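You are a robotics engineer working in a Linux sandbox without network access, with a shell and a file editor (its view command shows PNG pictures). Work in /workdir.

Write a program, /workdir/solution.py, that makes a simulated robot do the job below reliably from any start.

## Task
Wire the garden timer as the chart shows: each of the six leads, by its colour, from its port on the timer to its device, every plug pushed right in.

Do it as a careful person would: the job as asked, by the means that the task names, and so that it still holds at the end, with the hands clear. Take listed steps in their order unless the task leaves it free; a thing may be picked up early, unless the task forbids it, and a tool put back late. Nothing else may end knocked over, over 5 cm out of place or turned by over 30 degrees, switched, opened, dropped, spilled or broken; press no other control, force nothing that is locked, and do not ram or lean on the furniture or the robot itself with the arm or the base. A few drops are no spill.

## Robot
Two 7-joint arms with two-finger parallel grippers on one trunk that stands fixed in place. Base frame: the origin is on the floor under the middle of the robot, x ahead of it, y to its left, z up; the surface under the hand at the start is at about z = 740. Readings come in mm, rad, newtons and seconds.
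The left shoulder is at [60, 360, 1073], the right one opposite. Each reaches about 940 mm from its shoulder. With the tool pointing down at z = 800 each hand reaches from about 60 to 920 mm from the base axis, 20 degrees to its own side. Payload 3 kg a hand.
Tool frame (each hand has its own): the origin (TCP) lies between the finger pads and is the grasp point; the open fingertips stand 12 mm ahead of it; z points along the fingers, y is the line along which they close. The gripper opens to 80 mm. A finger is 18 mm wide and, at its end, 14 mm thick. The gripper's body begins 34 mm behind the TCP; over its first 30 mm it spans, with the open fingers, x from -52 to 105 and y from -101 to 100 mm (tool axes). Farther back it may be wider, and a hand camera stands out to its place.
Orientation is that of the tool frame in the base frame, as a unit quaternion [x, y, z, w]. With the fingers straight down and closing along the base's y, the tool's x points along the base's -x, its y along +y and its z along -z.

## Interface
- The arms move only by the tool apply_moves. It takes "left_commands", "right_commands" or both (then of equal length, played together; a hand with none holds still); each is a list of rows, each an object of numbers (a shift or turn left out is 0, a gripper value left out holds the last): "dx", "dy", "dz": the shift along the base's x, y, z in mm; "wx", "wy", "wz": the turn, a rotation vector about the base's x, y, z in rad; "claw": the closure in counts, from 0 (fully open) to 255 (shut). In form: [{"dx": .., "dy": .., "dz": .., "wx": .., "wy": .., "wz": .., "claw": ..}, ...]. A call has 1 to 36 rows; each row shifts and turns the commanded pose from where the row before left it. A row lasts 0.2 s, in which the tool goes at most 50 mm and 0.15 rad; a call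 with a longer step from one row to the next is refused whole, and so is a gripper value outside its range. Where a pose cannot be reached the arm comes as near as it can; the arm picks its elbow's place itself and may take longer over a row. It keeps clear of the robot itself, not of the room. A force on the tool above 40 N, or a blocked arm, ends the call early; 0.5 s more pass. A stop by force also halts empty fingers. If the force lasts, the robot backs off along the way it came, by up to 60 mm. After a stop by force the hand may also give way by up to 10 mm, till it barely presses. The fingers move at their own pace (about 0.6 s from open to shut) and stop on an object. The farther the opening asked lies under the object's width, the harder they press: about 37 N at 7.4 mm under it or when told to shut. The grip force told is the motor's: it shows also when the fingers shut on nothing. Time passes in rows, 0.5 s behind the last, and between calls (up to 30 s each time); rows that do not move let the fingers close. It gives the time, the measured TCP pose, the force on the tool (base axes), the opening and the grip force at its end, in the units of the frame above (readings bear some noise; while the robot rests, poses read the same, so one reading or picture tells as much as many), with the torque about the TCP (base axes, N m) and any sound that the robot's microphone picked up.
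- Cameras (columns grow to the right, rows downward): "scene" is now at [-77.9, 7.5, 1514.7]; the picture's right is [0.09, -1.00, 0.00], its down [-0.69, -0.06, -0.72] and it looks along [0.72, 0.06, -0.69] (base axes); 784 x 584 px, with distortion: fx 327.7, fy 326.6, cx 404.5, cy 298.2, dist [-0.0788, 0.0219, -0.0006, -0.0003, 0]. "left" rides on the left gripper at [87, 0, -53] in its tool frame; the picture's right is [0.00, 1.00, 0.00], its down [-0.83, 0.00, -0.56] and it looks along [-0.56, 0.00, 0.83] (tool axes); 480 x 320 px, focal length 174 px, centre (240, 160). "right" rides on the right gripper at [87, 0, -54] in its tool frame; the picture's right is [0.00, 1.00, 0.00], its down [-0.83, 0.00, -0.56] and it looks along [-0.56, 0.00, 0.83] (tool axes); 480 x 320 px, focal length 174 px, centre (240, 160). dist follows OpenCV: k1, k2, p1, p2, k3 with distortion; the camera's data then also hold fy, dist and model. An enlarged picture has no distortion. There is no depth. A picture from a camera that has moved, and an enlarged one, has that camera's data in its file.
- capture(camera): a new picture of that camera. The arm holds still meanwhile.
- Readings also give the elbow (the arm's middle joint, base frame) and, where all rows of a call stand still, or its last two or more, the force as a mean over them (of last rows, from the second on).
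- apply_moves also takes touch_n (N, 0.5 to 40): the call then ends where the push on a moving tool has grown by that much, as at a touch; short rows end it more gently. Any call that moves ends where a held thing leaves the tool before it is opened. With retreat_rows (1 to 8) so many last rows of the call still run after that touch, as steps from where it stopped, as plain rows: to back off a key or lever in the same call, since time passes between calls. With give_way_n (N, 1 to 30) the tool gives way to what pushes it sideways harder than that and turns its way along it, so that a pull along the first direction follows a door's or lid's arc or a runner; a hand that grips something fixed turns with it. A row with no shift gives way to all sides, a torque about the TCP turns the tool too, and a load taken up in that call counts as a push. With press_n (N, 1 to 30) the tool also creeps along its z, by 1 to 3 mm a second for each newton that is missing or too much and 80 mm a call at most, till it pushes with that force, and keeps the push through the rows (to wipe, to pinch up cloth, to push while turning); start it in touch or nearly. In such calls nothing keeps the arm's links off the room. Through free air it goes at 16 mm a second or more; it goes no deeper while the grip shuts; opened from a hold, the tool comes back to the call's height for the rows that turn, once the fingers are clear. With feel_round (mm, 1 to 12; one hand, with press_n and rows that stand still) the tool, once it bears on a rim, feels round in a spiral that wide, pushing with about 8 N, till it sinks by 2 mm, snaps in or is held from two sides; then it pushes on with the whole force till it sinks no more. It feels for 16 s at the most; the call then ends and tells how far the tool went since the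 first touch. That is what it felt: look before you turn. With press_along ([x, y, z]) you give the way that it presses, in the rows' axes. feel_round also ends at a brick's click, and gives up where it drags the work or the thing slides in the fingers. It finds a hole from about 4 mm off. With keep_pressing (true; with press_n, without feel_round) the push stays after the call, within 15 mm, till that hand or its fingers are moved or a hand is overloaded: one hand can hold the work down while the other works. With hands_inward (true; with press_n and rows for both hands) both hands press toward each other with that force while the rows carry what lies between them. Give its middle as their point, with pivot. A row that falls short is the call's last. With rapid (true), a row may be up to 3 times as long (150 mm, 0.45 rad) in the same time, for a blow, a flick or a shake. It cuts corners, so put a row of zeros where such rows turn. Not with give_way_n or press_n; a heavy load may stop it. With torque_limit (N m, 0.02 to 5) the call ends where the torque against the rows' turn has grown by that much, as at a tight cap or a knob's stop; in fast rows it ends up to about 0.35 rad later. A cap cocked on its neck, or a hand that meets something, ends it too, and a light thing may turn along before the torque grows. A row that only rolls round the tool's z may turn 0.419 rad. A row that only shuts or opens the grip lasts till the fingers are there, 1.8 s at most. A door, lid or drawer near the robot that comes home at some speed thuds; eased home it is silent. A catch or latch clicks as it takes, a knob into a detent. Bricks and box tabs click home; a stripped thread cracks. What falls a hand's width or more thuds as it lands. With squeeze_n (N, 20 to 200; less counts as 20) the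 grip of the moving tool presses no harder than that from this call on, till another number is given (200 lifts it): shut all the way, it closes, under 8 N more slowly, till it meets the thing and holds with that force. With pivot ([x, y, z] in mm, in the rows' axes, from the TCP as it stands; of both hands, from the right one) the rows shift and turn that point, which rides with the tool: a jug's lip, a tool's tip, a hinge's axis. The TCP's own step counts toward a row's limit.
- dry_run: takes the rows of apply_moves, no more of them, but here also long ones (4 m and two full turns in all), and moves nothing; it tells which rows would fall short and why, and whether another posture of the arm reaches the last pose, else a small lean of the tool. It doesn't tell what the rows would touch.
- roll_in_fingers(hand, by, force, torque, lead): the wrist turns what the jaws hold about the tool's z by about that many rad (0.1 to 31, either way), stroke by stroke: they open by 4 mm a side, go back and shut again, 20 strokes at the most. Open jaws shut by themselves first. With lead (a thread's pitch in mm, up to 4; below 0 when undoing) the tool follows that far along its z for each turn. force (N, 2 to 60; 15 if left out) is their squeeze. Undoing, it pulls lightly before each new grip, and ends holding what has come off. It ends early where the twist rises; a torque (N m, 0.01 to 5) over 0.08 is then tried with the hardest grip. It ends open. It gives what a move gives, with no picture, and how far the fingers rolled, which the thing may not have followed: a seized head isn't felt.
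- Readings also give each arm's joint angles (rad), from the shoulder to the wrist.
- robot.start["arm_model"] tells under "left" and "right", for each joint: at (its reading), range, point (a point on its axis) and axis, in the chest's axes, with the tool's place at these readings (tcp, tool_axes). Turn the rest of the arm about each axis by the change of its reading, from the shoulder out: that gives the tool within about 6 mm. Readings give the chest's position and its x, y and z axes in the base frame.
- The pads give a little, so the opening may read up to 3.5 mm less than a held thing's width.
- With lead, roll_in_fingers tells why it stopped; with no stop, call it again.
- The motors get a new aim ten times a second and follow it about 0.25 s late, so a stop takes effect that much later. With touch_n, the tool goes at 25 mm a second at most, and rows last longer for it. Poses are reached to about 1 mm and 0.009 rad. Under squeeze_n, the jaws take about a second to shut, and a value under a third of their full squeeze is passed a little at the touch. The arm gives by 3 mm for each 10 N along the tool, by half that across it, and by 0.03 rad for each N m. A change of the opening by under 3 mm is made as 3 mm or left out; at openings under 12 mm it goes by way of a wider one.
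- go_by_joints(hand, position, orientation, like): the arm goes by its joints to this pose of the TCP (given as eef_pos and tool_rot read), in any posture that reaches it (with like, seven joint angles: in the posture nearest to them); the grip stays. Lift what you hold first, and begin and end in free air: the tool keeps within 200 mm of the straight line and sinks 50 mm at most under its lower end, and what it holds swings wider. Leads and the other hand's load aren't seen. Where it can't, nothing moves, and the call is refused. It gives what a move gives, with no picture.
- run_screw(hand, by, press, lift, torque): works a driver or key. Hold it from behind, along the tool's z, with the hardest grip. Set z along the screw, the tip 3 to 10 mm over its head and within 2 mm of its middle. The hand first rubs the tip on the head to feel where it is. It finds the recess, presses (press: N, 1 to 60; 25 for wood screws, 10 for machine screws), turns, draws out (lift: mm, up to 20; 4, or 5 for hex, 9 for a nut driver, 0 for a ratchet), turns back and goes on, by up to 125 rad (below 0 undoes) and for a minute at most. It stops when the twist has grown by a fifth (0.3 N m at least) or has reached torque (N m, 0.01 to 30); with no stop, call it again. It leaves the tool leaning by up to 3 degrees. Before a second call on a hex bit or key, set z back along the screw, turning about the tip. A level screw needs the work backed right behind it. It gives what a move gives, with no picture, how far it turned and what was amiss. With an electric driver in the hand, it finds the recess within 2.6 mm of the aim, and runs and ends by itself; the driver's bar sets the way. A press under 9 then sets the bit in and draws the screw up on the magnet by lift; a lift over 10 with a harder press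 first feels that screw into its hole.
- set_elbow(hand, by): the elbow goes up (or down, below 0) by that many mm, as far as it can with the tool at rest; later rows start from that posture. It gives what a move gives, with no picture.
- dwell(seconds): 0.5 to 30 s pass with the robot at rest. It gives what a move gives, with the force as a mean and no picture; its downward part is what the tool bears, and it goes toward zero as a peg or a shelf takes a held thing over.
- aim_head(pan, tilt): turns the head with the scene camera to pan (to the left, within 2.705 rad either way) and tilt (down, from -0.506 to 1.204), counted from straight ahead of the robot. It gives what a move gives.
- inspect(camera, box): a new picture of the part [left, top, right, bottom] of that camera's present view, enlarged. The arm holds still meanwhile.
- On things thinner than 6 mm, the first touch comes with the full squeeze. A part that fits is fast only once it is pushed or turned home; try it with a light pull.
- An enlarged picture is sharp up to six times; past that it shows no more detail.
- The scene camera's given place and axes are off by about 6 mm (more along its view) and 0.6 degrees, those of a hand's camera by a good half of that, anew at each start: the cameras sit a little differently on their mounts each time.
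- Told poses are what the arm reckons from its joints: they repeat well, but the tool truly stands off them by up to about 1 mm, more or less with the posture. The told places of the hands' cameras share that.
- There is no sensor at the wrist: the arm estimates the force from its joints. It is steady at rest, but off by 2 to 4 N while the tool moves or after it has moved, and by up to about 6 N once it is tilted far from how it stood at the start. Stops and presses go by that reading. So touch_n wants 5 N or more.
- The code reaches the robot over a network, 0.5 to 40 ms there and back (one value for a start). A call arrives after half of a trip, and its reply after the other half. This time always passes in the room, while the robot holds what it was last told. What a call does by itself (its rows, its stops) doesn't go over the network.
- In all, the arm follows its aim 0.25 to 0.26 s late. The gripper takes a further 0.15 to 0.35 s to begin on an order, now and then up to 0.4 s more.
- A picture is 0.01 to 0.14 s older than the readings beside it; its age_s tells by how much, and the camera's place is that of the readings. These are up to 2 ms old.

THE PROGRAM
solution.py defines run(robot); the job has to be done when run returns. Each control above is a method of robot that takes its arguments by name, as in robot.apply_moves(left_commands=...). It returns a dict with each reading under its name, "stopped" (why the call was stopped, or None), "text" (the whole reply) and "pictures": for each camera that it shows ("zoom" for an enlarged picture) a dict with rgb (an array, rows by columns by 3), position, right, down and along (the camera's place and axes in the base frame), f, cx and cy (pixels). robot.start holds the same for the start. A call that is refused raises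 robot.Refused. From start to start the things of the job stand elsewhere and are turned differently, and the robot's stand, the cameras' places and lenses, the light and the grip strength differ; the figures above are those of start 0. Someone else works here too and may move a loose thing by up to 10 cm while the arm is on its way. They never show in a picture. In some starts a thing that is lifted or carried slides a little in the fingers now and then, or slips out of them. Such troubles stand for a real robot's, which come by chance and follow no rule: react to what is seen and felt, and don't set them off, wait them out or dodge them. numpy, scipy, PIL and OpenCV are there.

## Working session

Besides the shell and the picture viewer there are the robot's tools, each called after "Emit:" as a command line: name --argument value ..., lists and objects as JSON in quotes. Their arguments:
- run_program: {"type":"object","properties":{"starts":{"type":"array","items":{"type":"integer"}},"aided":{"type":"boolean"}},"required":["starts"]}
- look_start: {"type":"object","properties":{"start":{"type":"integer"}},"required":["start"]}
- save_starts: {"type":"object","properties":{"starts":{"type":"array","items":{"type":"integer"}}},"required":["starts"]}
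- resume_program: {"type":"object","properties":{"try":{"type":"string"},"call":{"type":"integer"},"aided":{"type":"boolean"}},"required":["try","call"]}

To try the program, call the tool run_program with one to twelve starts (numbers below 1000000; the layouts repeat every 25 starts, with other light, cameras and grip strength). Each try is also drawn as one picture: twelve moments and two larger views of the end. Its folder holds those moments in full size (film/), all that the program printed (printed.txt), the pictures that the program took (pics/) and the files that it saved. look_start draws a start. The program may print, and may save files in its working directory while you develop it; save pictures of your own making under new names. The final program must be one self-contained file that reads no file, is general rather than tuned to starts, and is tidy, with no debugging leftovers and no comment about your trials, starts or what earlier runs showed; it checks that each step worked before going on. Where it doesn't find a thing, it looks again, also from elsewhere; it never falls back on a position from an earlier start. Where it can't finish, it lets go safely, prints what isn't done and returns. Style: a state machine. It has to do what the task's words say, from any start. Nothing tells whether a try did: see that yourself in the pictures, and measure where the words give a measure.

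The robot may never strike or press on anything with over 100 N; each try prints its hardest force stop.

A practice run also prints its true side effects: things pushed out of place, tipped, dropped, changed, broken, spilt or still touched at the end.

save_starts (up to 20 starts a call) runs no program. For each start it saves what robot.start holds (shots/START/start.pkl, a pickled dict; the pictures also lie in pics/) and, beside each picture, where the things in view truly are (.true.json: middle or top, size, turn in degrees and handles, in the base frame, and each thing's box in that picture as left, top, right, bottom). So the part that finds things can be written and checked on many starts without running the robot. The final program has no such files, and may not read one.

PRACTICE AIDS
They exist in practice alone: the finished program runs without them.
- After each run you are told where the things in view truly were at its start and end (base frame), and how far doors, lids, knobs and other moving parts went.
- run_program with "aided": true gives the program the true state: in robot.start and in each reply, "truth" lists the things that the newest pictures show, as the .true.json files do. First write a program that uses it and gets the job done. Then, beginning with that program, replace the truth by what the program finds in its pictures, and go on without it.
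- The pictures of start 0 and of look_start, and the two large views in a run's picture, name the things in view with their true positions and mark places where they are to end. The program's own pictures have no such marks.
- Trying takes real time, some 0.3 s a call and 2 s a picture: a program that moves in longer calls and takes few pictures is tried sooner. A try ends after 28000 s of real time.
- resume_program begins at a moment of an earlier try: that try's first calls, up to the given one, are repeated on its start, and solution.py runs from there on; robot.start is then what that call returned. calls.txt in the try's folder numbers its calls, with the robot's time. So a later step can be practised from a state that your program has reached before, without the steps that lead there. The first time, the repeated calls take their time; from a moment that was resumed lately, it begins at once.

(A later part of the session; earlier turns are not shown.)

```bash
cd /workdir && sed -n 900,1320p solution.py
```

```text
    level = table.LEVELS[:, None, None] - point[2] + width / 2
    middle = np.abs(across) <= width / 2 + 3
    cells = np.where(middle, cells & ~np.uint8(bit(colour)), cells) > 0
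    low, high = (cells & (level <= 7)).any(axis=0), (cells & (level > 7)).any(axis=0)
    over = (cells & (level > width)).any(axis=0)
    beside = np.where(high, 0.05, 0.015 * low) * np.interp(np.abs(across), (0, 16, 26), (1, 1, 0.3))
    return beside[:, ~middle].sum(axis=1), over[:, middle].sum(axis=1), low[:, np.abs(across) <= 12].sum(axis=1)


def plug_grips(rig, table, plug, socket, plugged):
    """The ways to take a plug by its body, the best first."""
    beside, over, close = clutter(table, plug.colour, plug.centre, plug.heading, 2 * RADIUS)
    along = np.arange(-30, 31)
    axis = direction(plug.heading, plug.pitch)
    grips = []
    for place, (rolls, opening) in itertools.product((-3, -6, -9, 0), (UPRIGHT, ROLLED)):
        pads = np.abs(along - place) <= 11
        burden = np.where(pads, 0.2, np.where(along > place, 0.04 * (along < 22), 0.015))
        covered, shallow = (over * burden).sum(), close[pads].sum() > 12
        cost = beside[pads].sum() + min(covered, BLOCKED + covered / 5) + 0.5 * shallow + 0.12 * abs(place + 3)
        point = plug.centre + place * axis
        poses, bites = grip_poses(point, plug.heading, plug.pitch, (16, 8, 22, 0), rolls, opening, shallow)
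        room = headroom(poses, plugged)
        for hand in SIDE:
            turned, reached = within_reach(rig, hand, poses)
            for target, bite, clear in zip(*(values[reached & (room > 1)] for values in (turned, bites, room))):
                hold = hold_of(plug, target)
                direct = (bite > FIRM_BITE and covered < BLOCKED
                          and seating_roll(rig, hand, hold, socket, plugged) is not None)
                effort = np.linalg.norm(rig.shoulder(hand) - plug.centre) / 1000 + (0 if direct else RELAY)
                effort += 0.07 * abs(target[5]) + 0.02 * abs(hold.lean - 14) + hold.turn / 180
                risk = 0.2 * max(0, 4 - clear) + 1.2 * max(0, FIRM_BITE + 0.5 - bite)
                grips.append(Grip(cost + effort + risk, hand, target, opening, hold, direct, bite, shallow))
    return sorted(grips, key=lambda grip: grip.cost)


def cable_grips(rig, table, colour, spots, plugged):
    """The ways to pinch a cable, the best first; their holds count the cable as straight up to the plug."""
    grips = []
    for spot in spots:
        height = table.height(colour, spot.point)
        if height is None:
            continue
        point = np.append(spot.point, max(2.0, height - 2))
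        beside, over, _ = clutter(table, colour, point, spot.heading, 4.0)
        cost = spot.cost + 2 * beside[19:42].sum() + 0.2 * over[19:42].sum() + point[2] / 20
        poses = grip_poses(point, spot.heading, 0, (0, 8, 16), (0,), 14)[0]
        room = headroom(poses, plugged)
        for hand in SIDE:
            turned, reached = within_reach(rig, hand, poses)
            for target, clear in zip(turned[reached & (room > 2)], room[reached & (room > 2)]):
                offset = (point + spot.length * direction(spot.toward) - target[:3]) @ tool_axes(*target[3:])
                hold = Hold(offset, target[4], wrap(target[3] - spot.toward))
                effort = np.linalg.norm(rig.shoulder(hand) - point) / 1000 + abs(hold.turn) / 360 + 0.04 * hold.lean
                grips.append(Grip(cost + effort + 0.15 * max(0, 6 - clear), hand, target, 14, hold))
    return sorted(grips, key=lambda grip: grip.cost)


def bend_spots(path):
    """Spots about the middle of a lead that is traced from one of its plugs; its bend is the best."""
    spots = []
    for index, (x, y, heading) in list(enumerate(path))[20:70]:
        toward, aside = bearing(path[0, :2] - (x, y)), abs(5 * index - CABLE_LENGTH / 2)
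        cost = aside / 50 + 1.5 * abs(np.cos(np.radians(heading - toward)))
        spots.append(Spot(np.array([x, y]), heading, toward, CABLE_LENGTH / 2 + aside - TAIL_END, cost))
    return spots


def end_spots(path, from_loose_end):
    """Spots toward the loose end of a lead that is traced from that plug or from the one in its socket."""
    spots = []
    for index, (x, y, heading) in list(enumerate(path))[3:28] if from_loose_end else list(enumerate(path))[16:]:
        length = (5 * index if from_loose_end else CABLE_LENGTH - 5 * index) - TAIL_END
        spots.append(Spot(np.array([x, y]), heading, heading + 180 * from_loose_end, length, max(length, 60) / 50))
    return spots


def clearance(table, bits):
    return cv2.distanceTransform((~np.any(table.solid & np.uint8(bits), axis=0)).astype(np.uint8), cv2.DIST_L2, 3)


def side_spot(rig, top, hand, hold):
    """The hand's last pose when it lays a whole lead at the table's end, the plugs toward the board; or None."""
    y = np.clip(top.half_width - 95, 420, 505) * SIDE[hand]
    x = top.front - 35 + 0.4 * (np.linalg.norm(hold.offset) + TAIL_END - CABLE_LENGTH / 2)
    poses, reached = within_reach(rig, hand, np.array([pose((x, y, 20), hold.turn, hold.lean)]))
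    return poses[0] if reached[0] else None


def free_spot(rig, table, top, colour, hand, hold, socket, plugged, avoid):
    """A pose that lays the held plug on a clear part of the table, in reach of a hand that can seat it,
    and not under its own cable if that comes down from a socket."""
    clear, own = clearance(table, ~np.uint8(bit(colour))), clearance(table, bit(colour))
    spots = plane(np.arange(top.front + 35, -55, 8), np.arange(-440, 441, 10), RADIUS).reshape(-1, 3)
    here, length = rig.pose(hand), np.linalg.norm(hold.offset)
    takers = [taker for taker in SIDE if seating_roll(rig, taker, USUAL_HOLD, socket, plugged) is not None]
    anchors = [seat(other) for other in CHART[colour] if other in plugged]
    footprint = np.array([[-3, -14, 0], [-3, 14, 0], [14, 0, 0], [-20, 0, 0]])
    shifts = np.hstack([spots, np.zeros_like(spots)])
    best, best_cost = None, np.inf
    for heading in range(-90, 91, 15):
        poses, reached = within_reach(rig, hand, holding(hold, np.zeros(3), heading) + shifts)
        around = spots[:, None] + footprint @ Frame(yaw=heading).axes.T
        cost = 0.35 * np.maximum(0, 24 - table.at(clear, around).min(axis=1))
        cost += 0.1 * np.maximum(0, 20 - table.at(own, around).min(axis=1))
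        cost += np.linalg.norm(spots[:, :2] - here[:2], axis=1) / 150 + np.abs(poses[:, 3] - here[3]) / 120
        cost += np.abs(spots[:, 1] - SOCKETS[socket]) / 400 + abs(heading) / 90
        cost += np.maximum(0, top.front + 70 - spots[:, 0] + 30 * np.cos(np.radians(heading))) / 25
        for anchor in anchors:
            cost += np.maximum(0, np.linalg.norm(poses[:, :3] - anchor, axis=1) + length + 90 - CABLE_LENGTH) / 10
            cost += np.maximum(0, 60 - np.abs(spots[:, 1] - anchor[1])) / 30
        for place in avoid:
            cost += 3 * (np.linalg.norm(spots[:, :2] - place[:2], axis=1) < 35)
        again = holding(USUAL_HOLD, np.zeros(3), heading) + shifts
        margins = [again + [*offset, 0, turn, 0, 0] for *offset, turn in ((20, 20, 15), (20, -20, -15))]
        retaken = np.any([np.all([within_reach(rig, taker, tried)[1] for tried in margins], axis=0)
                          for taker in takers], axis=0)
        order = np.flatnonzero(reached & retaken & (cost < best_cost))
        order = order[np.argsort(cost[order])][:300]
        if len(order):
            fits = np.min([headroom(tried[order], plugged) for tried in (poses, *margins)], axis=0) > 3
            if fits.any():
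                best, best_cost = poses[order[fits][0]], cost[order[fits][0]]
    return best


# ---------------------------------------------------------------- the job

# A step: the plug to move, if it is seen; its socket, or None to move the whole lead; the cable's spots
# if that is to be pinched instead of the plug; and, if the lead is only drawn aside, the y to take its bend to.
Step = namedtuple('Step', 'cost colour plug socket grip spots aside', defaults=(None,))
Failure = namedtuple('Failure', 'place by_cable')
# A lead that was just let go, the hand's way down to that place, and how often the hand has gone back there.
Release = namedtuple('Release', 'colour way tries', defaults=(0,))
# How the hands look at the sockets: yaw, tilt, distance and height.
SOCKET_VIEWS = ((0, 15, 170, 200), (30, 20, 110, 110), (0, 35, 130, 120), (-30, 20, 110, 110), (0, 0, 75, 130))
# Where the hands look at the table from, the usual place first: x in the board's frame, y from the robot's middle.
LOOKOUTS = ((-75.0, 310.0), (-140.0, 190.0), (-140.0, 430.0), (-30.0, 240.0))
LOOKOUT_Z, CLEAR_Z = 280.0, 130.0
CARRY_X, CARRY_Z = -100.0, 72.0
EDGE_STRIP = 85.0  # the slack of a lead that is being wired can push another off the table from this far
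STRETCHED = 400.0  # with its plugs this far apart a lead has little slack, and no pull yet
ENTER_N, HOME_N, SNAG_N = 21.0, 30.0, 11.0
# The steps, sideways and up, of a hand that rocks a plug; a pushing hand sinks, so they go mostly up.
ROCKING = np.repeat([(0, 0, 1.5), (0, 0, -1.5), (0, 1.5, 0), (0, -1.5, 0), (0, 1.5, 0), (0, 0, -1.5), (0, 0, 1.5)],
                    (4, 3, 2, 4, 2, 2, 2), axis=0)
# The way of a hand that lays a hanging cable down: toward the plugs' place and up, as shares of the whole.
LAYING = ((1, 1), (0.9, 0.75), (0.45, 0.46), (0, 0.02))
MAX_ROUNDS, MAX_PUSHES = 120, 6


class Wiring:
    """The job as a state machine: each state is a method that returns the next one."""

    def __init__(self, robot):
        self.rig = Rig(robot)
        self.head_aims = [(0.0, 0.75), (0.3, 0.65), (-0.3, 0.65), (0.0, 0.55)]
        self.sightings, self.top, self.table = [], None, None
        self.empty_views = {}  # hand: what it sees from its lookout with nothing on its fingers
        self.plugged = {}  # socket: how far its plug is seen to stand out; infinite if that isn't seen
        self.pressed = {}  # socket: these readings since its plug was last pressed home
        self.waiting = {}  # hand: the lead that it laid at its side of the table last
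        self.loose, self.covers, self.failures = {}, {}, {colour: [] for colour in COLOURS}
        self.laid_out, self.tries = Counter(), Counter()
        self.step = self.hand = self.hold = self.released = self.last_colour = None
        self.face = 0.0  # how far the held plug stands out when its pin meets the board
        self.rounds = self.pushes = self.setbacks = self.blind_rounds = 0

    def run(self):
        state = self.find_board
        while state:
            try:
                state = state()
            except (Setback, self.rig.robot.Refused) as why:
                print(f'{state.__name__}: {why}')
                self.setbacks += 1
                state = self.slip_free if isinstance(why, Stuck) and self.released else self.recover
                if self.setbacks > MAX_ROUNDS:
                    state = self.give_up if self.setbacks == MAX_ROUNDS + 1 else None
        undone = [f'{COLOUR_OF[socket]} to {socket}' for socket in SOCKETS if not self.is_home(socket)]
        print('Not done: ' + ', '.join(undone) if undone else 'All twelve plugs are right in.')

    def is_home(self, socket):
        """A plug is to be seen in, and no farther out than at first; a hidden one is to be felt in a second time."""
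        if socket not in self.pressed:
            return False
        out, again = self.plugged[socket], self.tries[socket]
        if out == np.inf:
            return again > 0
        return out < min(np.median(self.pressed[socket][:3]) + 1.0 + 0.6 * again, 0.5)

    def sight(self, camera, points):
        view = self.rig.look(camera, points)
        return Sight(view, self.top, (*self.rig.tool(camera), self.rig.gap(camera)) if camera in SIDE else None)

    # ------------------------------------------------------------ looking

    def find_board(self):
        """Finds the row of sockets with the head's camera."""
        rig = self.rig
        rig.frame, rig.fix = Frame(), {camera: np.zeros(7) for camera in rig.fix}
        rig.move_both({hand: [rig.parked(hand)] for hand in SIDE})
        parts = (-330.0, 0.0, 330.0)
        views = [rig.look('scene', box_corners((650, 950), (y - 230, y + 230), (SOCKET_Z,))) for y in parts]
        dots = [dark_dots(view, np.arange(620.0, 980.0), np.arange(y - 200, y + 200)) for y, view in zip(parts, views)]
        self.sightings, row = first_sightings('scene', views, dots, 7.5)
        rig.frame = Frame([*row.mean(axis=0), TABLE_Z], bearing(row[0] - row[-1]) - 90)
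        return self.calibrate

    def calibrate(self):
        """Looks at the sockets with both hands, to place the board and to correct all three cameras."""
        rig, sightings = self.rig, self.sightings
        for number, (yaw, tilt, distance, z) in enumerate(SOCKET_VIEWS):
            rig.move_both({hand: [pose([0, 200 * side, z] - distance * direction(yaw), yaw, tilt)]
                           for hand, side in SIDE.items()})
            for hand, side in SIDE.items():
                views = [rig.look(hand, box_corners((0,), np.multiply(span, side), (25, 70)))
                         for span in ((0, 190), (150, 345))]
                if number == 0:
                    dots = [dark_dots(view, np.arange(-100.0, 101.0), np.arange(-420.0, 421.0)) for view in views]
                    sightings += first_sightings(hand, views, dots, 5.0)[0]
                else:
                    sightings += [sighting(hand, view, 13) for view in views]
            adjust(rig, sightings)
        for doubt in (10, 4):
            sightings = [sighting(camera, rig.view(camera, picture), doubt) for camera, picture, _ in sightings]
            miss = adjust(rig, sightings)
        seen = Counter(camera for camera, _, found in sightings for _ in found)
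        if seen['scene'] < 8 or min(seen[hand] for hand in SIDE) < 14:
            raise Setback('a camera sees too few sockets')
        if miss > 0.5:
            raise Setback('the cameras disagree about the sockets')
        self.go_to_lookouts()
        parts = [('scene', -510), ('scene', 0), ('scene', 510), ('left', 510), ('right', -510)]
        self.top = table_top([rig.look(camera, box_corners((-350, -20), (y - 260, y + 260), (0,)))
                              for camera, y in parts])
        return self.survey

    def clear_above(self, hand):
        here = self.rig.pose(hand)
        return raised(here, max(0, CLEAR_Z - here[2]))

    def go_to_lookouts(self, number=0):
        """The hands go gently, for a cable may have caught on a finger."""
        rig, ways = self.rig, {}
        x, y = LOOKOUTS[number % len(LOOKOUTS)]
        for hand, side in SIDE.items():
            ways[hand] = [self.clear_above(hand), pose((x, side * y - rig.frame.origin[1], LOOKOUT_Z), 0, -8)]
        rig.move_both(ways, gap=80, touch_n=SNAG_N)
        for hand in SIDE:
            rig.spread_elbow(hand)

    def survey(self):
        """Maps the table with all three cameras: which plugs are in, and where the others lie."""
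        self.rounds += 1
        self.go_to_lookouts()
        self.check_fingers()
        self.check_sockets()
        if self.blind_rounds:
            self.go_to_lookouts(self.blind_rounds)
        depth, width = (self.top.front - 10, 30), min(self.top.half_width, 590)
        sights = [self.sight('scene', box_corners(depth, (y - 200, y + 200), (0,))) for y in (-385, 0, 385)]
        for hand, side in SIDE.items():
            for span in ((-250, 60), (-10, 300), (250, 590)):
                sights.append(self.sight(hand, box_corners(depth, np.multiply(span, side), (0,))))
        self.table = TableMap(sights, (self.top.front, -width), (30, width))
        self.loose = {colour: self.table.plugs(colour, self.plugged) for colour in filter(self.empty_sockets, COLOURS)}
        if self.released and self.released.colour in self.loose and self.table.cells(self.released.colour).sum() < 1000:
            raise Stuck(f"the {self.released.colour} lead isn't seen where it was let go")
        self.released = None
        return self.choose

    def empty_sockets(self, colour):
        return [socket for socket in CHART[colour] if socket not in self.plugged]

    def check_fingers(self):
        """Sees that nothing hangs on the hand that has just let go."""
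        rig, hand = self.rig, self.hand
        if not self.released:
            self.empty_views = {own: rig.whole_view(own) for own in SIDE}
        elif new_at_fingers(rig.whole_view(hand), self.empty_views[hand], (*rig.tool(hand), rig.gap(hand))).sum() > 200:
            raise Stuck(f'a cable hangs on the {hand} hand')

    def check_sockets(self):
        """Notes for each socket with a plug in it how far that still stands out."""
        rig, names = self.rig, list(SOCKETS)
        for group in (names[:2], names[2:4], names[4:8], names[8:10], names[10:]):
            group = [socket for socket in group if socket in self.plugged]
            if not group:
                continue
            hand = min(SIDE, key=lambda own: abs(rig.pose(own)[1] - SOCKETS[group[0]]))
            span = SOCKETS[group[0]] + 25, SOCKETS[group[-1]] - 25
            sight = self.sight(hand, box_corners((-80, 10), span, (SOCKET_Z,)))
            empty = [names[index] for index, _ in find_holes(sight.view, 2)]
            for socket in group:
                score, out = seen_in_socket([sight], COLOUR_OF[socket], SOCKETS[socket])
                if socket in empty or (score < 0.3 and socket not in self.pressed):
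                    print(f'No plug is seen in {socket}.')
                    del self.plugged[socket]
                    self.pressed.pop(socket, None)
                elif score < 0.3:
                    self.plugged[socket] = np.inf
                elif score > 0.6:
                    self.plugged[socket] = out
                    self.pressed.get(socket, []).append(out)

    # ------------------------------------------------------------ deciding

    def choose(self):
        """Picks the plug to move next, and how."""
        doubtful = [socket for socket in self.plugged if not self.is_home(socket) and self.tries[socket] < MAX_PUSHES]
        workable = self.loose and self.blind_rounds < 2 * len(LOOKOUTS)
        if not (doubtful or workable) or self.rounds > MAX_ROUNDS:
            return self.finish
        self.pushes = 0
        for socket in sorted(doubtful, key=lambda name: self.tries[name]):
            if not workable or 1.0 < self.plugged[socket] < np.inf and self.tries[socket] < 2:
                return self.plan_second_push(socket)
        self.covers = {colour: self.table.lying_on(colour) for colour in self.loose}
        steps = next(filter(None, self.offers()), None)
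        if steps is None:
            self.blind_rounds += 1
            raise Setback('no plug or cable can be gripped')
        self.step = min(steps, key=lambda step: step.cost)
        self.hand, self.blind_rounds = self.step.grip.hand, 0
        self.tries[self.step.colour] += 1
        if self.step.socket:
            self.last_colour = self.step.colour
        return self.approach

    def offers(self):
        """Lists of steps, the preferred first. Before a lead is wired, the most urgent lead of each side
        is laid at that end of the table if there is room; one that can't be is wired from where it lies."""
        heads = {}
        if not (self.last_colour in self.loose and self.begun(self.last_colour)):
            for colour in sorted(self.loose, key=self.urgency, reverse=True):
                hand = self.side_of(colour)
                waits = self.begun(colour) or self.loose_leads_on(colour) or self.side_is_taken(hand, colour)
                if not waits and self.tries[colour] < 3:
                    heads.setdefault(hand, colour)
        for colour in heads.values():
            yield [step for step in self.bend_steps(colour, 0.0) if step.cost < BLOCKED]
        for colour in [*heads.values(), *sorted(self.loose, key=self.turn_of)]:
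            empty = self.empty_sockets(colour)
            if len(empty) == 2:
                yield self.clearing_steps(colour) or self.first_steps(colour)
            else:
                yield self.last_steps(colour, empty[0])

    def begun(self, colour):
        return self.laid_out[colour] > 0 or len(self.empty_sockets(colour)) == 1

    def side_of(self, colour):
        return 'left' if self.table.middle_of(colour)[1] > 0 else 'right'

    def side_is_taken(self, hand, colour):
        return self.waiting.get(hand) in set(self.loose) - {colour}

    def lies_on(self, upper, lower):
        return self.covers[lower][upper] > max(1, self.covers[upper][lower])

    def loose_leads_on(self, colour):
        return sum(self.lies_on(other, colour) for other in self.loose)

    def urgency(self, colour):
        """Leads by the table's edge rank above 0; of the others, wired leads would cover those by the board most.
        A lead is as urgent as any that it lies on."""
        ranks = []
        for lead in self.loose:
            if lead == colour or self.lies_on(colour, lead) and not self.begun(lead):
                x = self.table.middle_of(lead)[0]
                front = min([x] + [plug.centre[0] for plug in self.loose[lead]])
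                ranks.append(-front if front < self.top.front + EDGE_STRIP else x)
        return max(ranks)

    def turn_of(self, colour):
        """A lead that is begun is finished, unless it keeps failing. Of two such, one that stays on its side goes
        first, else the one whose side is needed more. Of the others, the topmost goes first."""
        hand = self.side_of(colour)
        if not self.begun(colour):
            return self.tries[colour] // 8, 1, self.loose_leads_on(colour), -self.urgency(colour)
        crosses = SIDE[hand] * SOCKETS[CHART[colour][1]] < 0
        queue = [other for other in self.loose if not self.begun(other) and self.side_of(other) == hand]
        need = max(map(self.urgency, queue), default=-np.inf)
        return self.tries[colour] // 8, 0, colour != self.last_colour, crosses, need <= 0, -len(queue), -need

    def path_from(self, colour, centre, heading):
        return self.table.trace(colour, centre + TAIL_END * direction(heading), heading + 180)

    def bend_steps(self, colour, cost):
        """A whole lead is pinched about its middle."""
        paths = [self.path_from(colour, plug.centre, plug.heading) for plug in self.loose[colour]]
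        spots = [spot for path in paths for spot in bend_spots(path)] or bend_spots(self.table.longest_stretch(colour))
        return self.with_best_grip(Step(cost, colour, None, None, None, spots))

    def clearing_steps(self, colour):
        """Another lead's bend that this one would fence in is first drawn aside, past its device."""
        y = SOCKETS[CHART[colour][1]]
        others = [other for other in self.loose if other != colour and not (self.begun(other) or self.tries[other])]
        steps = [step for other in others for step in self.bend_steps(other, 0.0) if step.grip.cost < BLOCKED]
        return [step._replace(aside=y + 55 * np.sign(y)) for step in steps
                if step.grip.pose[0] > -130 and 0 < step.grip.pose[1] * np.sign(y) < abs(y) + 25]

    def first_steps(self, colour):
        """A lead that lies free is taken by a plug; any other is drawn out by its bend and laid at the side."""
        plugs, fetched = self.loose[colour], self.laid_out[colour]
        ways = [[found for socket in CHART[colour] for found in
                 self.with_best_grip(Step(self.detour(plug, socket), colour, plug, socket, None, None))]
                for plug in plugs]
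        hardest = max(min((step.grip.cost for step in own), default=9) for own in ways) if len(plugs) == 2 else 9
        covered = max(self.covers[colour].values(), default=0) > min(fetched, 1)
        hindrance = 10 if covered else 0 if fetched else 3 * np.clip(hardest - 4, 0, 3)
        steps = [step._replace(cost=step.cost + hindrance) for own in ways for step in own]
        for plug in plugs if fetched else ():
            socket = min(CHART[colour], key=lambda name: self.detour(plug, name))
            spots = end_spots(self.path_from(colour, plug.centre, plug.heading), True)
            steps += self.with_best_grip(Step(BLOCKED + hindrance, colour, plug, socket, None, spots))
        return steps + self.bend_steps(colour, 5 + 5 * fetched)

    def last_steps(self, colour, socket):
        """The second plug is taken by its body, or else fetched by its cable."""
```

```bash
cd /workdir && sed -n 1320,1734p solution.py
```

```text
        """The second plug is taken by its body, or else fetched by its cable."""
        steps = []
        for plug in self.loose[colour]:
            step = Step(0.0, colour, plug, socket, None, None)
            spots = end_spots(self.path_from(colour, plug.centre, plug.heading), True)
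            steps += self.with_best_grip(step)
            steps += self.with_best_grip(step._replace(cost=BLOCKED, spots=spots))
        spots = end_spots(self.path_from(colour, seat(partner(socket)), 0.0), False)
        return steps + self.with_best_grip(Step(BLOCKED + RELAY, colour, None, socket, None, spots))

    def detour(self, plug, socket):
        """The cost of the way to a socket. Seen from the lead's bend, neither plug is to cross the other's cable;
        and the other plug is to be dragged little."""
        y, other_y = SOCKETS[socket], SOCKETS[partner(socket)]
        cost = abs(y - plug.centre[1]) / 600
        for twin in self.loose[plug.colour]:
            if twin is not plug:
                bend = (plug.centre + twin.centre) / 2 - 115 * (direction(plug.heading) + direction(twin.heading))
                bend[0] = min(bend[0], CARRY_X)
                own, other, own_seat, other_seat = (bearing(place - bend) for place in (
                    plug.centre, twin.centre, seat(socket), seat(partner(socket))))
                cost += (wrap(own - other) > 0) != (own_seat > other)
                cost += (own_seat > other) != (own_seat > other_seat)
                cost += 4 * (abs(y - twin.centre[1]) > max(abs(other_y - twin.centre[1]), 420))
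        return cost

    def with_best_grip(self, step, near=None):
        """The step with its best grip, in a list that is empty if there is none.
        A step that is planned anew on a nearer map keeps its hand and the side that it comes from."""
        table = near or self.table
        by_cable = step.spots is not None
        if by_cable:
            grips = cable_grips(self.rig, table, step.colour, step.spots, self.plugged)
        else:
            grips = plug_grips(self.rig, table, step.plug, step.socket, self.plugged)
        if near:
            grips = [grip for grip in grips if grip.hand == self.hand and abs(grip.pose[3] - step.grip.pose[3]) < 100]
        failed = [failure.place for failure in self.failures[step.colour] if failure.by_cable == by_cable]
        steps = []
        for grip in grips:
            setbacks = sum(5.5 if np.linalg.norm(grip.pose[:2] - place[:2]) < 18 else 1.5 for place in failed)
            crowding = 5 * (step.socket is None and self.side_is_taken(grip.hand, step.colour))
            steps.append(step._replace(grip=grip, cost=step.cost + grip.cost + setbacks + crowding))
        for found in sorted(steps, key=lambda step: step.cost):
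            if step.socket or side_spot(self.rig, self.top, found.grip.hand, found.grip.hold) is not None:
                return [found]
        return []

    def plan_second_push(self, socket):
        self.tries[socket] += 1
        others = set(self.plugged) - {socket}
        for hand in sorted(SIDE, key=lambda own: np.linalg.norm(self.rig.shoulder(own) - seat(socket))):
            roll = seating_roll(self.rig, hand, USUAL_HOLD, socket, others)
            if roll is not None:
                back = np.clip(np.nan_to_num(self.plugged[socket], posinf=0) - 1, 0, 4)
                target = shifted(at_tail(socket, USUAL_HOLD.lean, roll), (-back, 0, 0))
                grip = Grip(0.0, hand, target, 18, USUAL_HOLD)
                self.hand, self.step = hand, Step(0.0, COLOUR_OF[socket], None, socket, grip, None)
                return self.reach_tail
        raise Setback(f'no hand reaches {socket}')

    # ------------------------------------------------------------ taking a plug

    def approach(self):
        """Looks at the place from three sides on the way down, and plans the grip anew on what that shows."""
        rig, hand, step = self.rig, self.hand, self.step
        target = step.grip.pose
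        place = (target[:3] if step.spots else step.plug.centre) * [1, 1, 0]
        aside = 55 * SIDE[hand] * direction(target[3] + 90)
        stops = [pose(place + aside + [0, 0, 160], target[3], 6), pose(place - aside + [0, 0, 150], target[3], 6),
                 pose(backed_off(target, 85)[:3], *target[3:5])]
        sights = []
        for stop in stops:
            rig.move_both({hand: [stop], OTHER[hand]: [rig.parked(OTHER[hand])]}, gap=step.grip.opening)
            sights.append(self.sight(hand, place + box_corners((-55, 55), (-55, 55), (0, 15))))
        near = TableMap(sights, place[:2] - 65, place[:2] + 65)
        near.confirm_with(self.table)
        if step.spots:
            step = step._replace(spots=self.spots_again(near, place))
        else:
            step = step._replace(plug=self.plug_again(near))
        again = self.with_best_grip(step, near)
        patience = max(BLOCKED + RELAY, step.grip.cost + 2) + 3 * len(self.failures[step.colour])
        if not again or again[0].grip.cost > patience:
            raise Setback(f'the fingers have no room at the {step.colour} lead')
        self.step = again[0]
        return self.take

    def plug_again(self, near):
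        """The plug as the nearer map shows it; the farther from where it was, the clearer it has to be."""
        colour, centre = self.step.colour, self.step.plug.centre
        plugs = [near.plug_near(colour, centre), *near.plugs(colour, self.plugged)]
        merits = [plug.score - max(0, np.linalg.norm(plug.centre - centre) - 8) / 60 for plug in plugs]
        if max(merits) < 0.55:
            raise Setback(f"the {colour} plug isn't seen where it was")
        return plugs[np.argmax(merits)]

    def spots_again(self, near, place):
        """The cable's spots around a place, as the nearer map shows them."""
        spots, cells = [], near.cells(self.step.colour)
        for spot in self.step.spots:
            line = spot.point + np.arange(-7.0, 7.1)[:, None] * direction(spot.heading + 90)[:2]
            hits = near.at(cells, line) > 0
            if hits.any() and np.linalg.norm(spot.point - place[:2]) < 35:
                spots.append(spot._replace(point=line[hits].mean(axis=0)))
        if not spots:
            raise Setback(f"the {self.step.colour} cable isn't seen where it was")
        return spots

    def take(self):
        """Lowers the open fingers till they touch, or to just over a neighbouring cable, and shuts them."""
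        rig, hand, step = self.rig, self.hand, self.step
        target = step.grip.pose
        rig.move(hand, backed_off(target, 70), gap=step.grip.opening)
        rig.move(hand, backed_off(target, 45), step=12)
        if rig.miss(hand, backed_off(target, 45)) > 4:
            raise Setback(f"the {hand} hand doesn't reach the {step.colour} lead")
        lowest = backed_off(target, 0 if step.grip.shallow else -2.5)
        rig.move(hand, backed_off(target, 12), lowest, step=(2.5, 1.3), touch_n=6)
        short = (rig.pose(hand) - target) @ (backed_off(target, 1) - target)
        if short > (7 if step.spots else 6):
            raise Setback(f'the fingers met something beside the {step.colour} lead')
        if step.grip.bite - short < FIRM_BITE - 0.5:
            self.step = step._replace(grip=step.grip._replace(direct=False))
        self.hold = step.grip.hold if step.spots else hold_of(step.plug, rig.pose(hand))
        rig.set_gap(hand, 0)
        self.check_grip()
        if not step.spots:
            return self.lift
        if step.aside:
            return self.draw_aside
        if step.socket is None and any(self.covers[step.colour][other] > 1 for other in self.loose):
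            return self.unthread
        return self.haul_in if step.socket and np.linalg.norm(self.hold.offset) > 170 else self.draw_out

    def check_grip(self):
        gap = self.rig.gap(self.hand)
        least, most = (7.5, 11.6) if not self.step.spots else (0.5, 6.5) if self.step.socket else (0.5, 4.2)
        if not least < gap < most:
            self.hold = None
            raise Setback(f'the fingers stand {gap:.1f} mm apart on the {self.step.colour} lead')

    def carry(self, *targets, limit=SNAG_N):
        stopped = self.rig.move(self.hand, *targets, step=5, touch_n=limit)
        self.check_grip()
        if stopped:
            raise Setback(f'the {self.step.colour} lead was held up')

    def arc_to(self, target):
        """A long way with a plug goes high, so that its cable doesn't sweep other leads over the table.
        If the other end is plugged in, the way bends round that and keeps the slack in the air."""
        here, anchor = self.rig.pose(self.hand), partner(self.step.socket)
        travel = np.linalg.norm(target[:2] - here[:2])
        if anchor not in self.plugged:
            return raised(0.6 * here + 0.4 * target, np.clip(travel / 2 - 100, 0, 120)), target
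        way = np.linspace(here, target, 6)[1:]
        spans = np.linalg.norm(way[:, :2] - seat(anchor)[:2], axis=1)
        rises = np.sqrt(np.clip(STRETCHED ** 2 - spans ** 2, 0, min(travel, 220) ** 2))
        way[:, 2] = np.maximum(way[:, 2], SOCKET_Z + rises)
        return *way, target

    def lift(self):
        """Draws the plug up and back, away from the board, and sees that no other lead comes with it."""
        plug, here = self.step.plug, self.rig.pose(self.hand)
        back = -8 * direction(plug.heading) * (abs(plug.heading) < 100)
        above = [min(plug.centre[0] + back[0], CARRY_X), plug.centre[1] + back[1], CARRY_Z]
        caught = self.at_fingertips(set(COLOURS) - {plug.colour})
        for target in shifted(backed_off(here, 22), back), holding(self.hold, above, here[3] - self.hold.turn):
            self.carry(target)
            caught = caught and self.at_fingertips(caught)
        if caught:
            raise Setback(f'the {min(caught)} lead comes up with the {plug.colour} plug')
        return self.bring if self.step.grip.direct else self.lay_down

    def at_fingertips(self, colours):
        tcp, axes = self.rig.tool(self.hand)
        sight = self.sight(self.hand, tcp + box_corners((-20, 40), (-35, 35), (0, 30)) @ axes.T)
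        return colours & leads_at_fingertips(sight, tcp, axes)

    def rise_toward(self, end):
        """How far the fingers have to rise to pass over the leads on their way."""
        way = np.linspace(self.rig.pose(self.hand)[:3], end[:3], 30)
        fingers = plane(range(-24, 25, 2), range(-24, 25, 2), 0).reshape(-1, 1, 3)
        return max(10, self.table.highest(way + fingers, self.step.colour) + 6)

    def draw_aside(self):
        """Draws the pinched bend along the board, and sets it down."""
        here = self.rig.pose(self.hand)
        end = pose((min(here[0], -70), self.step.aside, here[2]), *here[3:])
        rise = self.rise_toward(end)
        self.carry(raised(here, rise), raised(end, rise))
        self.sink()
        return self.let_go

    def draw_out(self):
        """Pulls the pinched cable away from its plugs: out from under what lies on it, and over what is in its way."""
        here, whole, top = self.rig.pose(self.hand), self.step.socket is None, self.top
        end = shifted(here, -direction(here[3] - self.hold.turn) * (130 if whole else 50))
        end[:2] = np.clip(end[:2], (top.front + 50, 45 - top.half_width), (CARRY_X - 20, top.half_width - 45))
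        rise = self.rise_toward(end)
        self.carry(raised(here, rise), raised(end, max(rise, 90 if whole else 45)))
        return self.lay_out

    def unthread(self):
        """Lifts a lead that runs through the loops of loose ones till these slide off it, far from the table's edge."""
        here = self.rig.pose(self.hand)
        y = here[1] + 60 * direction(here[3] - self.hold.turn)[1]
        self.carry(raised(here, 10), pose((CARRY_X, y, 220), *here[3:]), pose((CARRY_X, y, 440), *here[3:]))
        return self.lay_out

    def haul_in(self):
        """Lifts the cable over the socket that holds it, which draws a far or hanging plug in before the board."""
        here, length, y = self.rig.pose(self.hand), np.linalg.norm(self.hold.offset), SOCKETS[partner(self.step.socket)]
        height = min(length, SOCKET_Z + CABLE_LENGTH - length)
        aside = y + 110 * np.sign(SOCKETS[self.step.socket] - y)
        self.carry(raised(here, 10), pose((-50, y, height), *here[3:]), pose((-125, aside, 100), *here[3:]))
        return self.let_go

    def lay_out(self):
        """Lifts the cable till its plugs hang free, and lays it down straight, the plugs first."""
        hand, step, hold = self.hand, self.step, self.hold
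        target = self.clear_spot() if step.socket else side_spot(self.rig, self.top, hand, hold)
        length, here = np.linalg.norm(hold.offset), self.rig.pose(hand)
        reach, hang = (length if step.socket else -50 - target[0]) * direction(target[3] - hold.turn), 1.1 * length + 25
        way = [raised(shifted(target, ahead * reach), up * hang) for ahead, up in LAYING]
        self.carry(raised((3 * here + way[0]) / 4, 0.6 * (way[0][2] - here[2])), *way)
        self.released = Release(step.colour, way)
        if step.socket is None:
            self.waiting[hand] = step.colour
            self.laid_out[step.colour] += 1
            self.failures[step.colour].clear()
        return self.let_go

    def clear_spot(self):
        colour, socket = self.step.colour, self.step.socket
        avoid = [failure.place for failure in self.failures[colour]]
        avoid += [plug.centre for plug in self.loose.get(colour, ())]
        target = free_spot(self.rig, self.table, self.top, colour, self.hand, self.hold, socket, self.plugged, avoid)
        if target is None:
            raise Setback(f'there is no clear spot for the {colour} plug')
        return target

    def lay_down(self):
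        """Lays the plug on a clear spot, to take it anew from there."""
        target = self.clear_spot()
        self.carry(*self.arc_to(raised(target, 60)))
        self.rig.move(self.hand, raised(target, 14), raised(target, 2), step=(5, 1.5), touch_n=7)
        return self.let_go

    def let_go(self):
        """Opens the fingers and lifts them. From a cable they open wide, for it springs up onto their ledges;
        from the bend of a lead that is laid out, which springs outward too, they also step away."""
        rig, hand, here = self.rig, self.hand, self.rig.pose(self.hand)
        pinching = self.step.spots and rig.gap(hand) < 7
        rig.set_gap(hand, np.clip(2 * (-here[0] - 34), 20, 80) if pinching else 20)
        if not self.released:
            self.released = Release(self.step.colour, [pose((min(here[0], CARRY_X), here[1], 45), *here[3:5])])
        elif self.step.socket is None:
            here = shifted(here, (-20, 0, 0))
        self.step = self.hold = None
        rig.move(hand, here, backed_off(here, 45), step=10)
        return self.survey

    # ------------------------------------------------------------ plugging in

    def bring(self):
        """Carries the plug to before its socket."""
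        self.carry(*self.arc_to(holding(self.hold, [CARRY_X, SOCKETS[self.step.socket], CARRY_Z - 6])))
        self.face = PIN_END - HALF_BODY
        return self.aim

    def aim(self):
        """Sets the pin before the hole; after a miss it feels for the hole."""
        rig, hand, socket = self.rig, self.hand, self.step.socket
        roll = seating_roll(rig, hand, self.hold, socket, self.plugged)
        if roll is None:
            return self.lay_down
        before = holding(self.hold, seat(socket, self.face + 4), roll=roll)
        if not self.pushes:
            self.carry(shifted(before, (-14, 0, 18)), shifted(before, (-6, 0, 0)))
        rig.move(hand, before, step=3)
        if self.pushes:
            along = [float(part) for part in rig.frame.axes[:, 0]]
            rig.play({hand: [rig.row()] * 10}, press_n=20, press_along=along, feel_round=4 if self.pushes == 1 else 7)
        return self.insert

    def press(self, force, last_x, sure_x):
        """Pushes toward the board up to this force, and eases off; gives how far the hand got, and its push.
        Short of sure_x the hand also rocks under the load, which frees a pin that is canted in its hole."""
        rig, hand, rocked = self.rig, self.hand, False
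        for _ in range(10):
            x, push = rig.pose(hand)[0], -rig.force(hand)[0]
            if x > last_x or push > force and (rocked or x > sure_x):
                break
            if push > force:
                rocked = True
                rig.play({hand: [rig.row(step) for step in ROCKING] + [rig.row()]})
            else:
                rig.shift(hand, [np.clip((force + 3 - push) / STIFFNESS, 1, 7), 0, 0], step=2, rest=2)
        rig.shift(hand, rig.force(hand) * [0.85, 0.4, 0.4] / STIFFNESS, step=3, rest=1)
        return x, push

    def insert(self):
        """Pushes the pin into the hole, and feels and sees whether it went in."""
        rig, hand, socket = self.rig, self.hand, self.step.socket
        self.pushes += 1
        home_x = holding(self.hold, seat(socket))[0]
        x, push = self.press(ENTER_N, home_x + 5, home_x)
        self.check_grip()
        out = home_x - x
        sight = self.sight(hand, seat(socket) + box_corners((-45, 25), (-25, 25), (0,)))
        score, seen_out = seen_in_socket([sight], self.step.colour, SOCKETS[socket])
        felt_in = push > 12 and out < self.face - 3.5
        if seen_out < (7 if felt_in else 2.5) if score > 0.7 else felt_in:
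            rig.set_gap(hand, 18)
            self.hold = None
            rig.move(hand, at_tail(socket, *rig.pose(hand)[4:]), step=8)
            return self.press_home
        self.face = out
        self.carry(shifted(rig.pose(hand), (-12 if out > 0 else out - 22, 0, 0)), limit=HOME_N + 5)
        if out > 0 and self.pushes < 3:
            return self.aim
        print(f"The {self.step.colour} plug doesn't go into {socket}; it is taken anew.")
        self.note_failure()
        self.carry(holding(self.hold, [CARRY_X, SOCKETS[socket], CARRY_Z - 6]))
        return self.lay_down

    def reach_tail(self):
        """Lowers the fingers behind a plug that stands out of its socket."""
        rig, hand, grip = self.rig, self.hand, self.step.grip
        rig.move_both({hand: [backed_off(grip.pose, 70)], OTHER[hand]: [rig.parked(OTHER[hand])]}, gap=grip.opening)
        if rig.move(hand, grip.pose, step=4, touch_n=8):
            raise Setback(f'the fingers met something beside {self.step.socket}')
        return self.press_home

    def press_home(self):
        """Shuts the fingers behind the plug's body, where they can't slip, and pushes it right in."""
        rig, hand, socket = self.rig, self.hand, self.step.socket
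        self.plugged[socket] = np.inf
        self.pressed.pop(socket, None)
        rig.set_gap(hand, 0)
        if rig.gap(hand) < 0.5:
            del self.plugged[socket]
        if not 3.5 < rig.gap(hand) < 11.6:
            raise Setback(f'the fingers stand {rig.gap(hand):.1f} mm apart behind {socket}')
        if self.press(HOME_N, at_tail(socket, *rig.pose(hand)[4:])[0] + 16, np.inf)[1] < HOME_N - 6:
            raise Setback(f'the fingers slip on the plug in {socket}')
        self.pressed[socket] = []
        if self.pushes:
            self.tries[self.step.colour] = 0
            self.failures[self.step.colour].clear()
        return self.let_go

    # ------------------------------------------------------------ setbacks and the end

    def note_failure(self):
        self.failures[self.step.colour].append(Failure(self.step.grip.pose[:3], self.step.spots is not None))

    def recover(self):
        """Sets down what the hand holds, and goes back to looking."""
        if self.top is None:
            if not self.head_aims:
                return self.finish
            self.rig.aim_head(*self.head_aims.pop(0))
            return self.find_board
        if self.step is None:
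            return self.survey
        self.note_failure()
        self.set_down()
        if self.pushes:
            self.plugged[self.step.socket] = np.inf
        return self.let_go

    def set_down(self):
        """Takes what the hand holds clear of the board, back a little to give it slack, and down."""
        if self.hold is not None:
            here, self.hold = self.rig.pose(self.hand), None
            back = self.step.grip.pose[:2] - here[:2]
            back *= min(1, here[2] / max(np.linalg.norm(back), 1))
            way = np.array([here, shifted(here, (*back, min(0, CARRY_Z - here[2])))])
            way[:, 0] = np.minimum(way[:, 0], CARRY_X)
            self.rig.move(self.hand, *way, step=4, touch_n=7)
            self.sink()

    def sink(self):
        """Lowers the hand till it is just over the table, or touches something."""
        here = self.rig.pose(self.hand)
        way = [raised(here, -drop) for drop in np.arange(0, max(1, here[2] - 16), 4)]
        clear = np.cumprod(headroom(np.array(way), self.plugged) > 2).sum()
        self.rig.move(self.hand, way[max(0, clear - 1)], step=4, touch_n=7)

    def slip_free(self):
        """A cable may have caught on a finger: lays it down once more, and draws the fingers away from it."""
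        rig, hand, way = self.rig, self.hand, self.released.way
        self.released = self.released._replace(tries=self.released.tries + 1) if self.released.tries < 2 else None
        if not rig.move(hand, *way, gap=14, step=5, touch_n=SNAG_N):
            self.sink()
        rig.set_gap(hand, 80)
        rig.move(hand, raised(rig.pose(hand), 60), step=5, touch_n=SNAG_N)
        return self.survey

    def give_up(self):
        """Lets go safely when the setbacks don't end."""
        if self.step is not None:
            self.set_down()
            self.let_go()
        return self.finish

    def finish(self):
        """Takes both hands clear."""
        self.rig.move_both({hand: [self.clear_above(hand), self.rig.parked(hand)] for hand in SIDE})


def run(robot):
    Wiring(robot).run()
```

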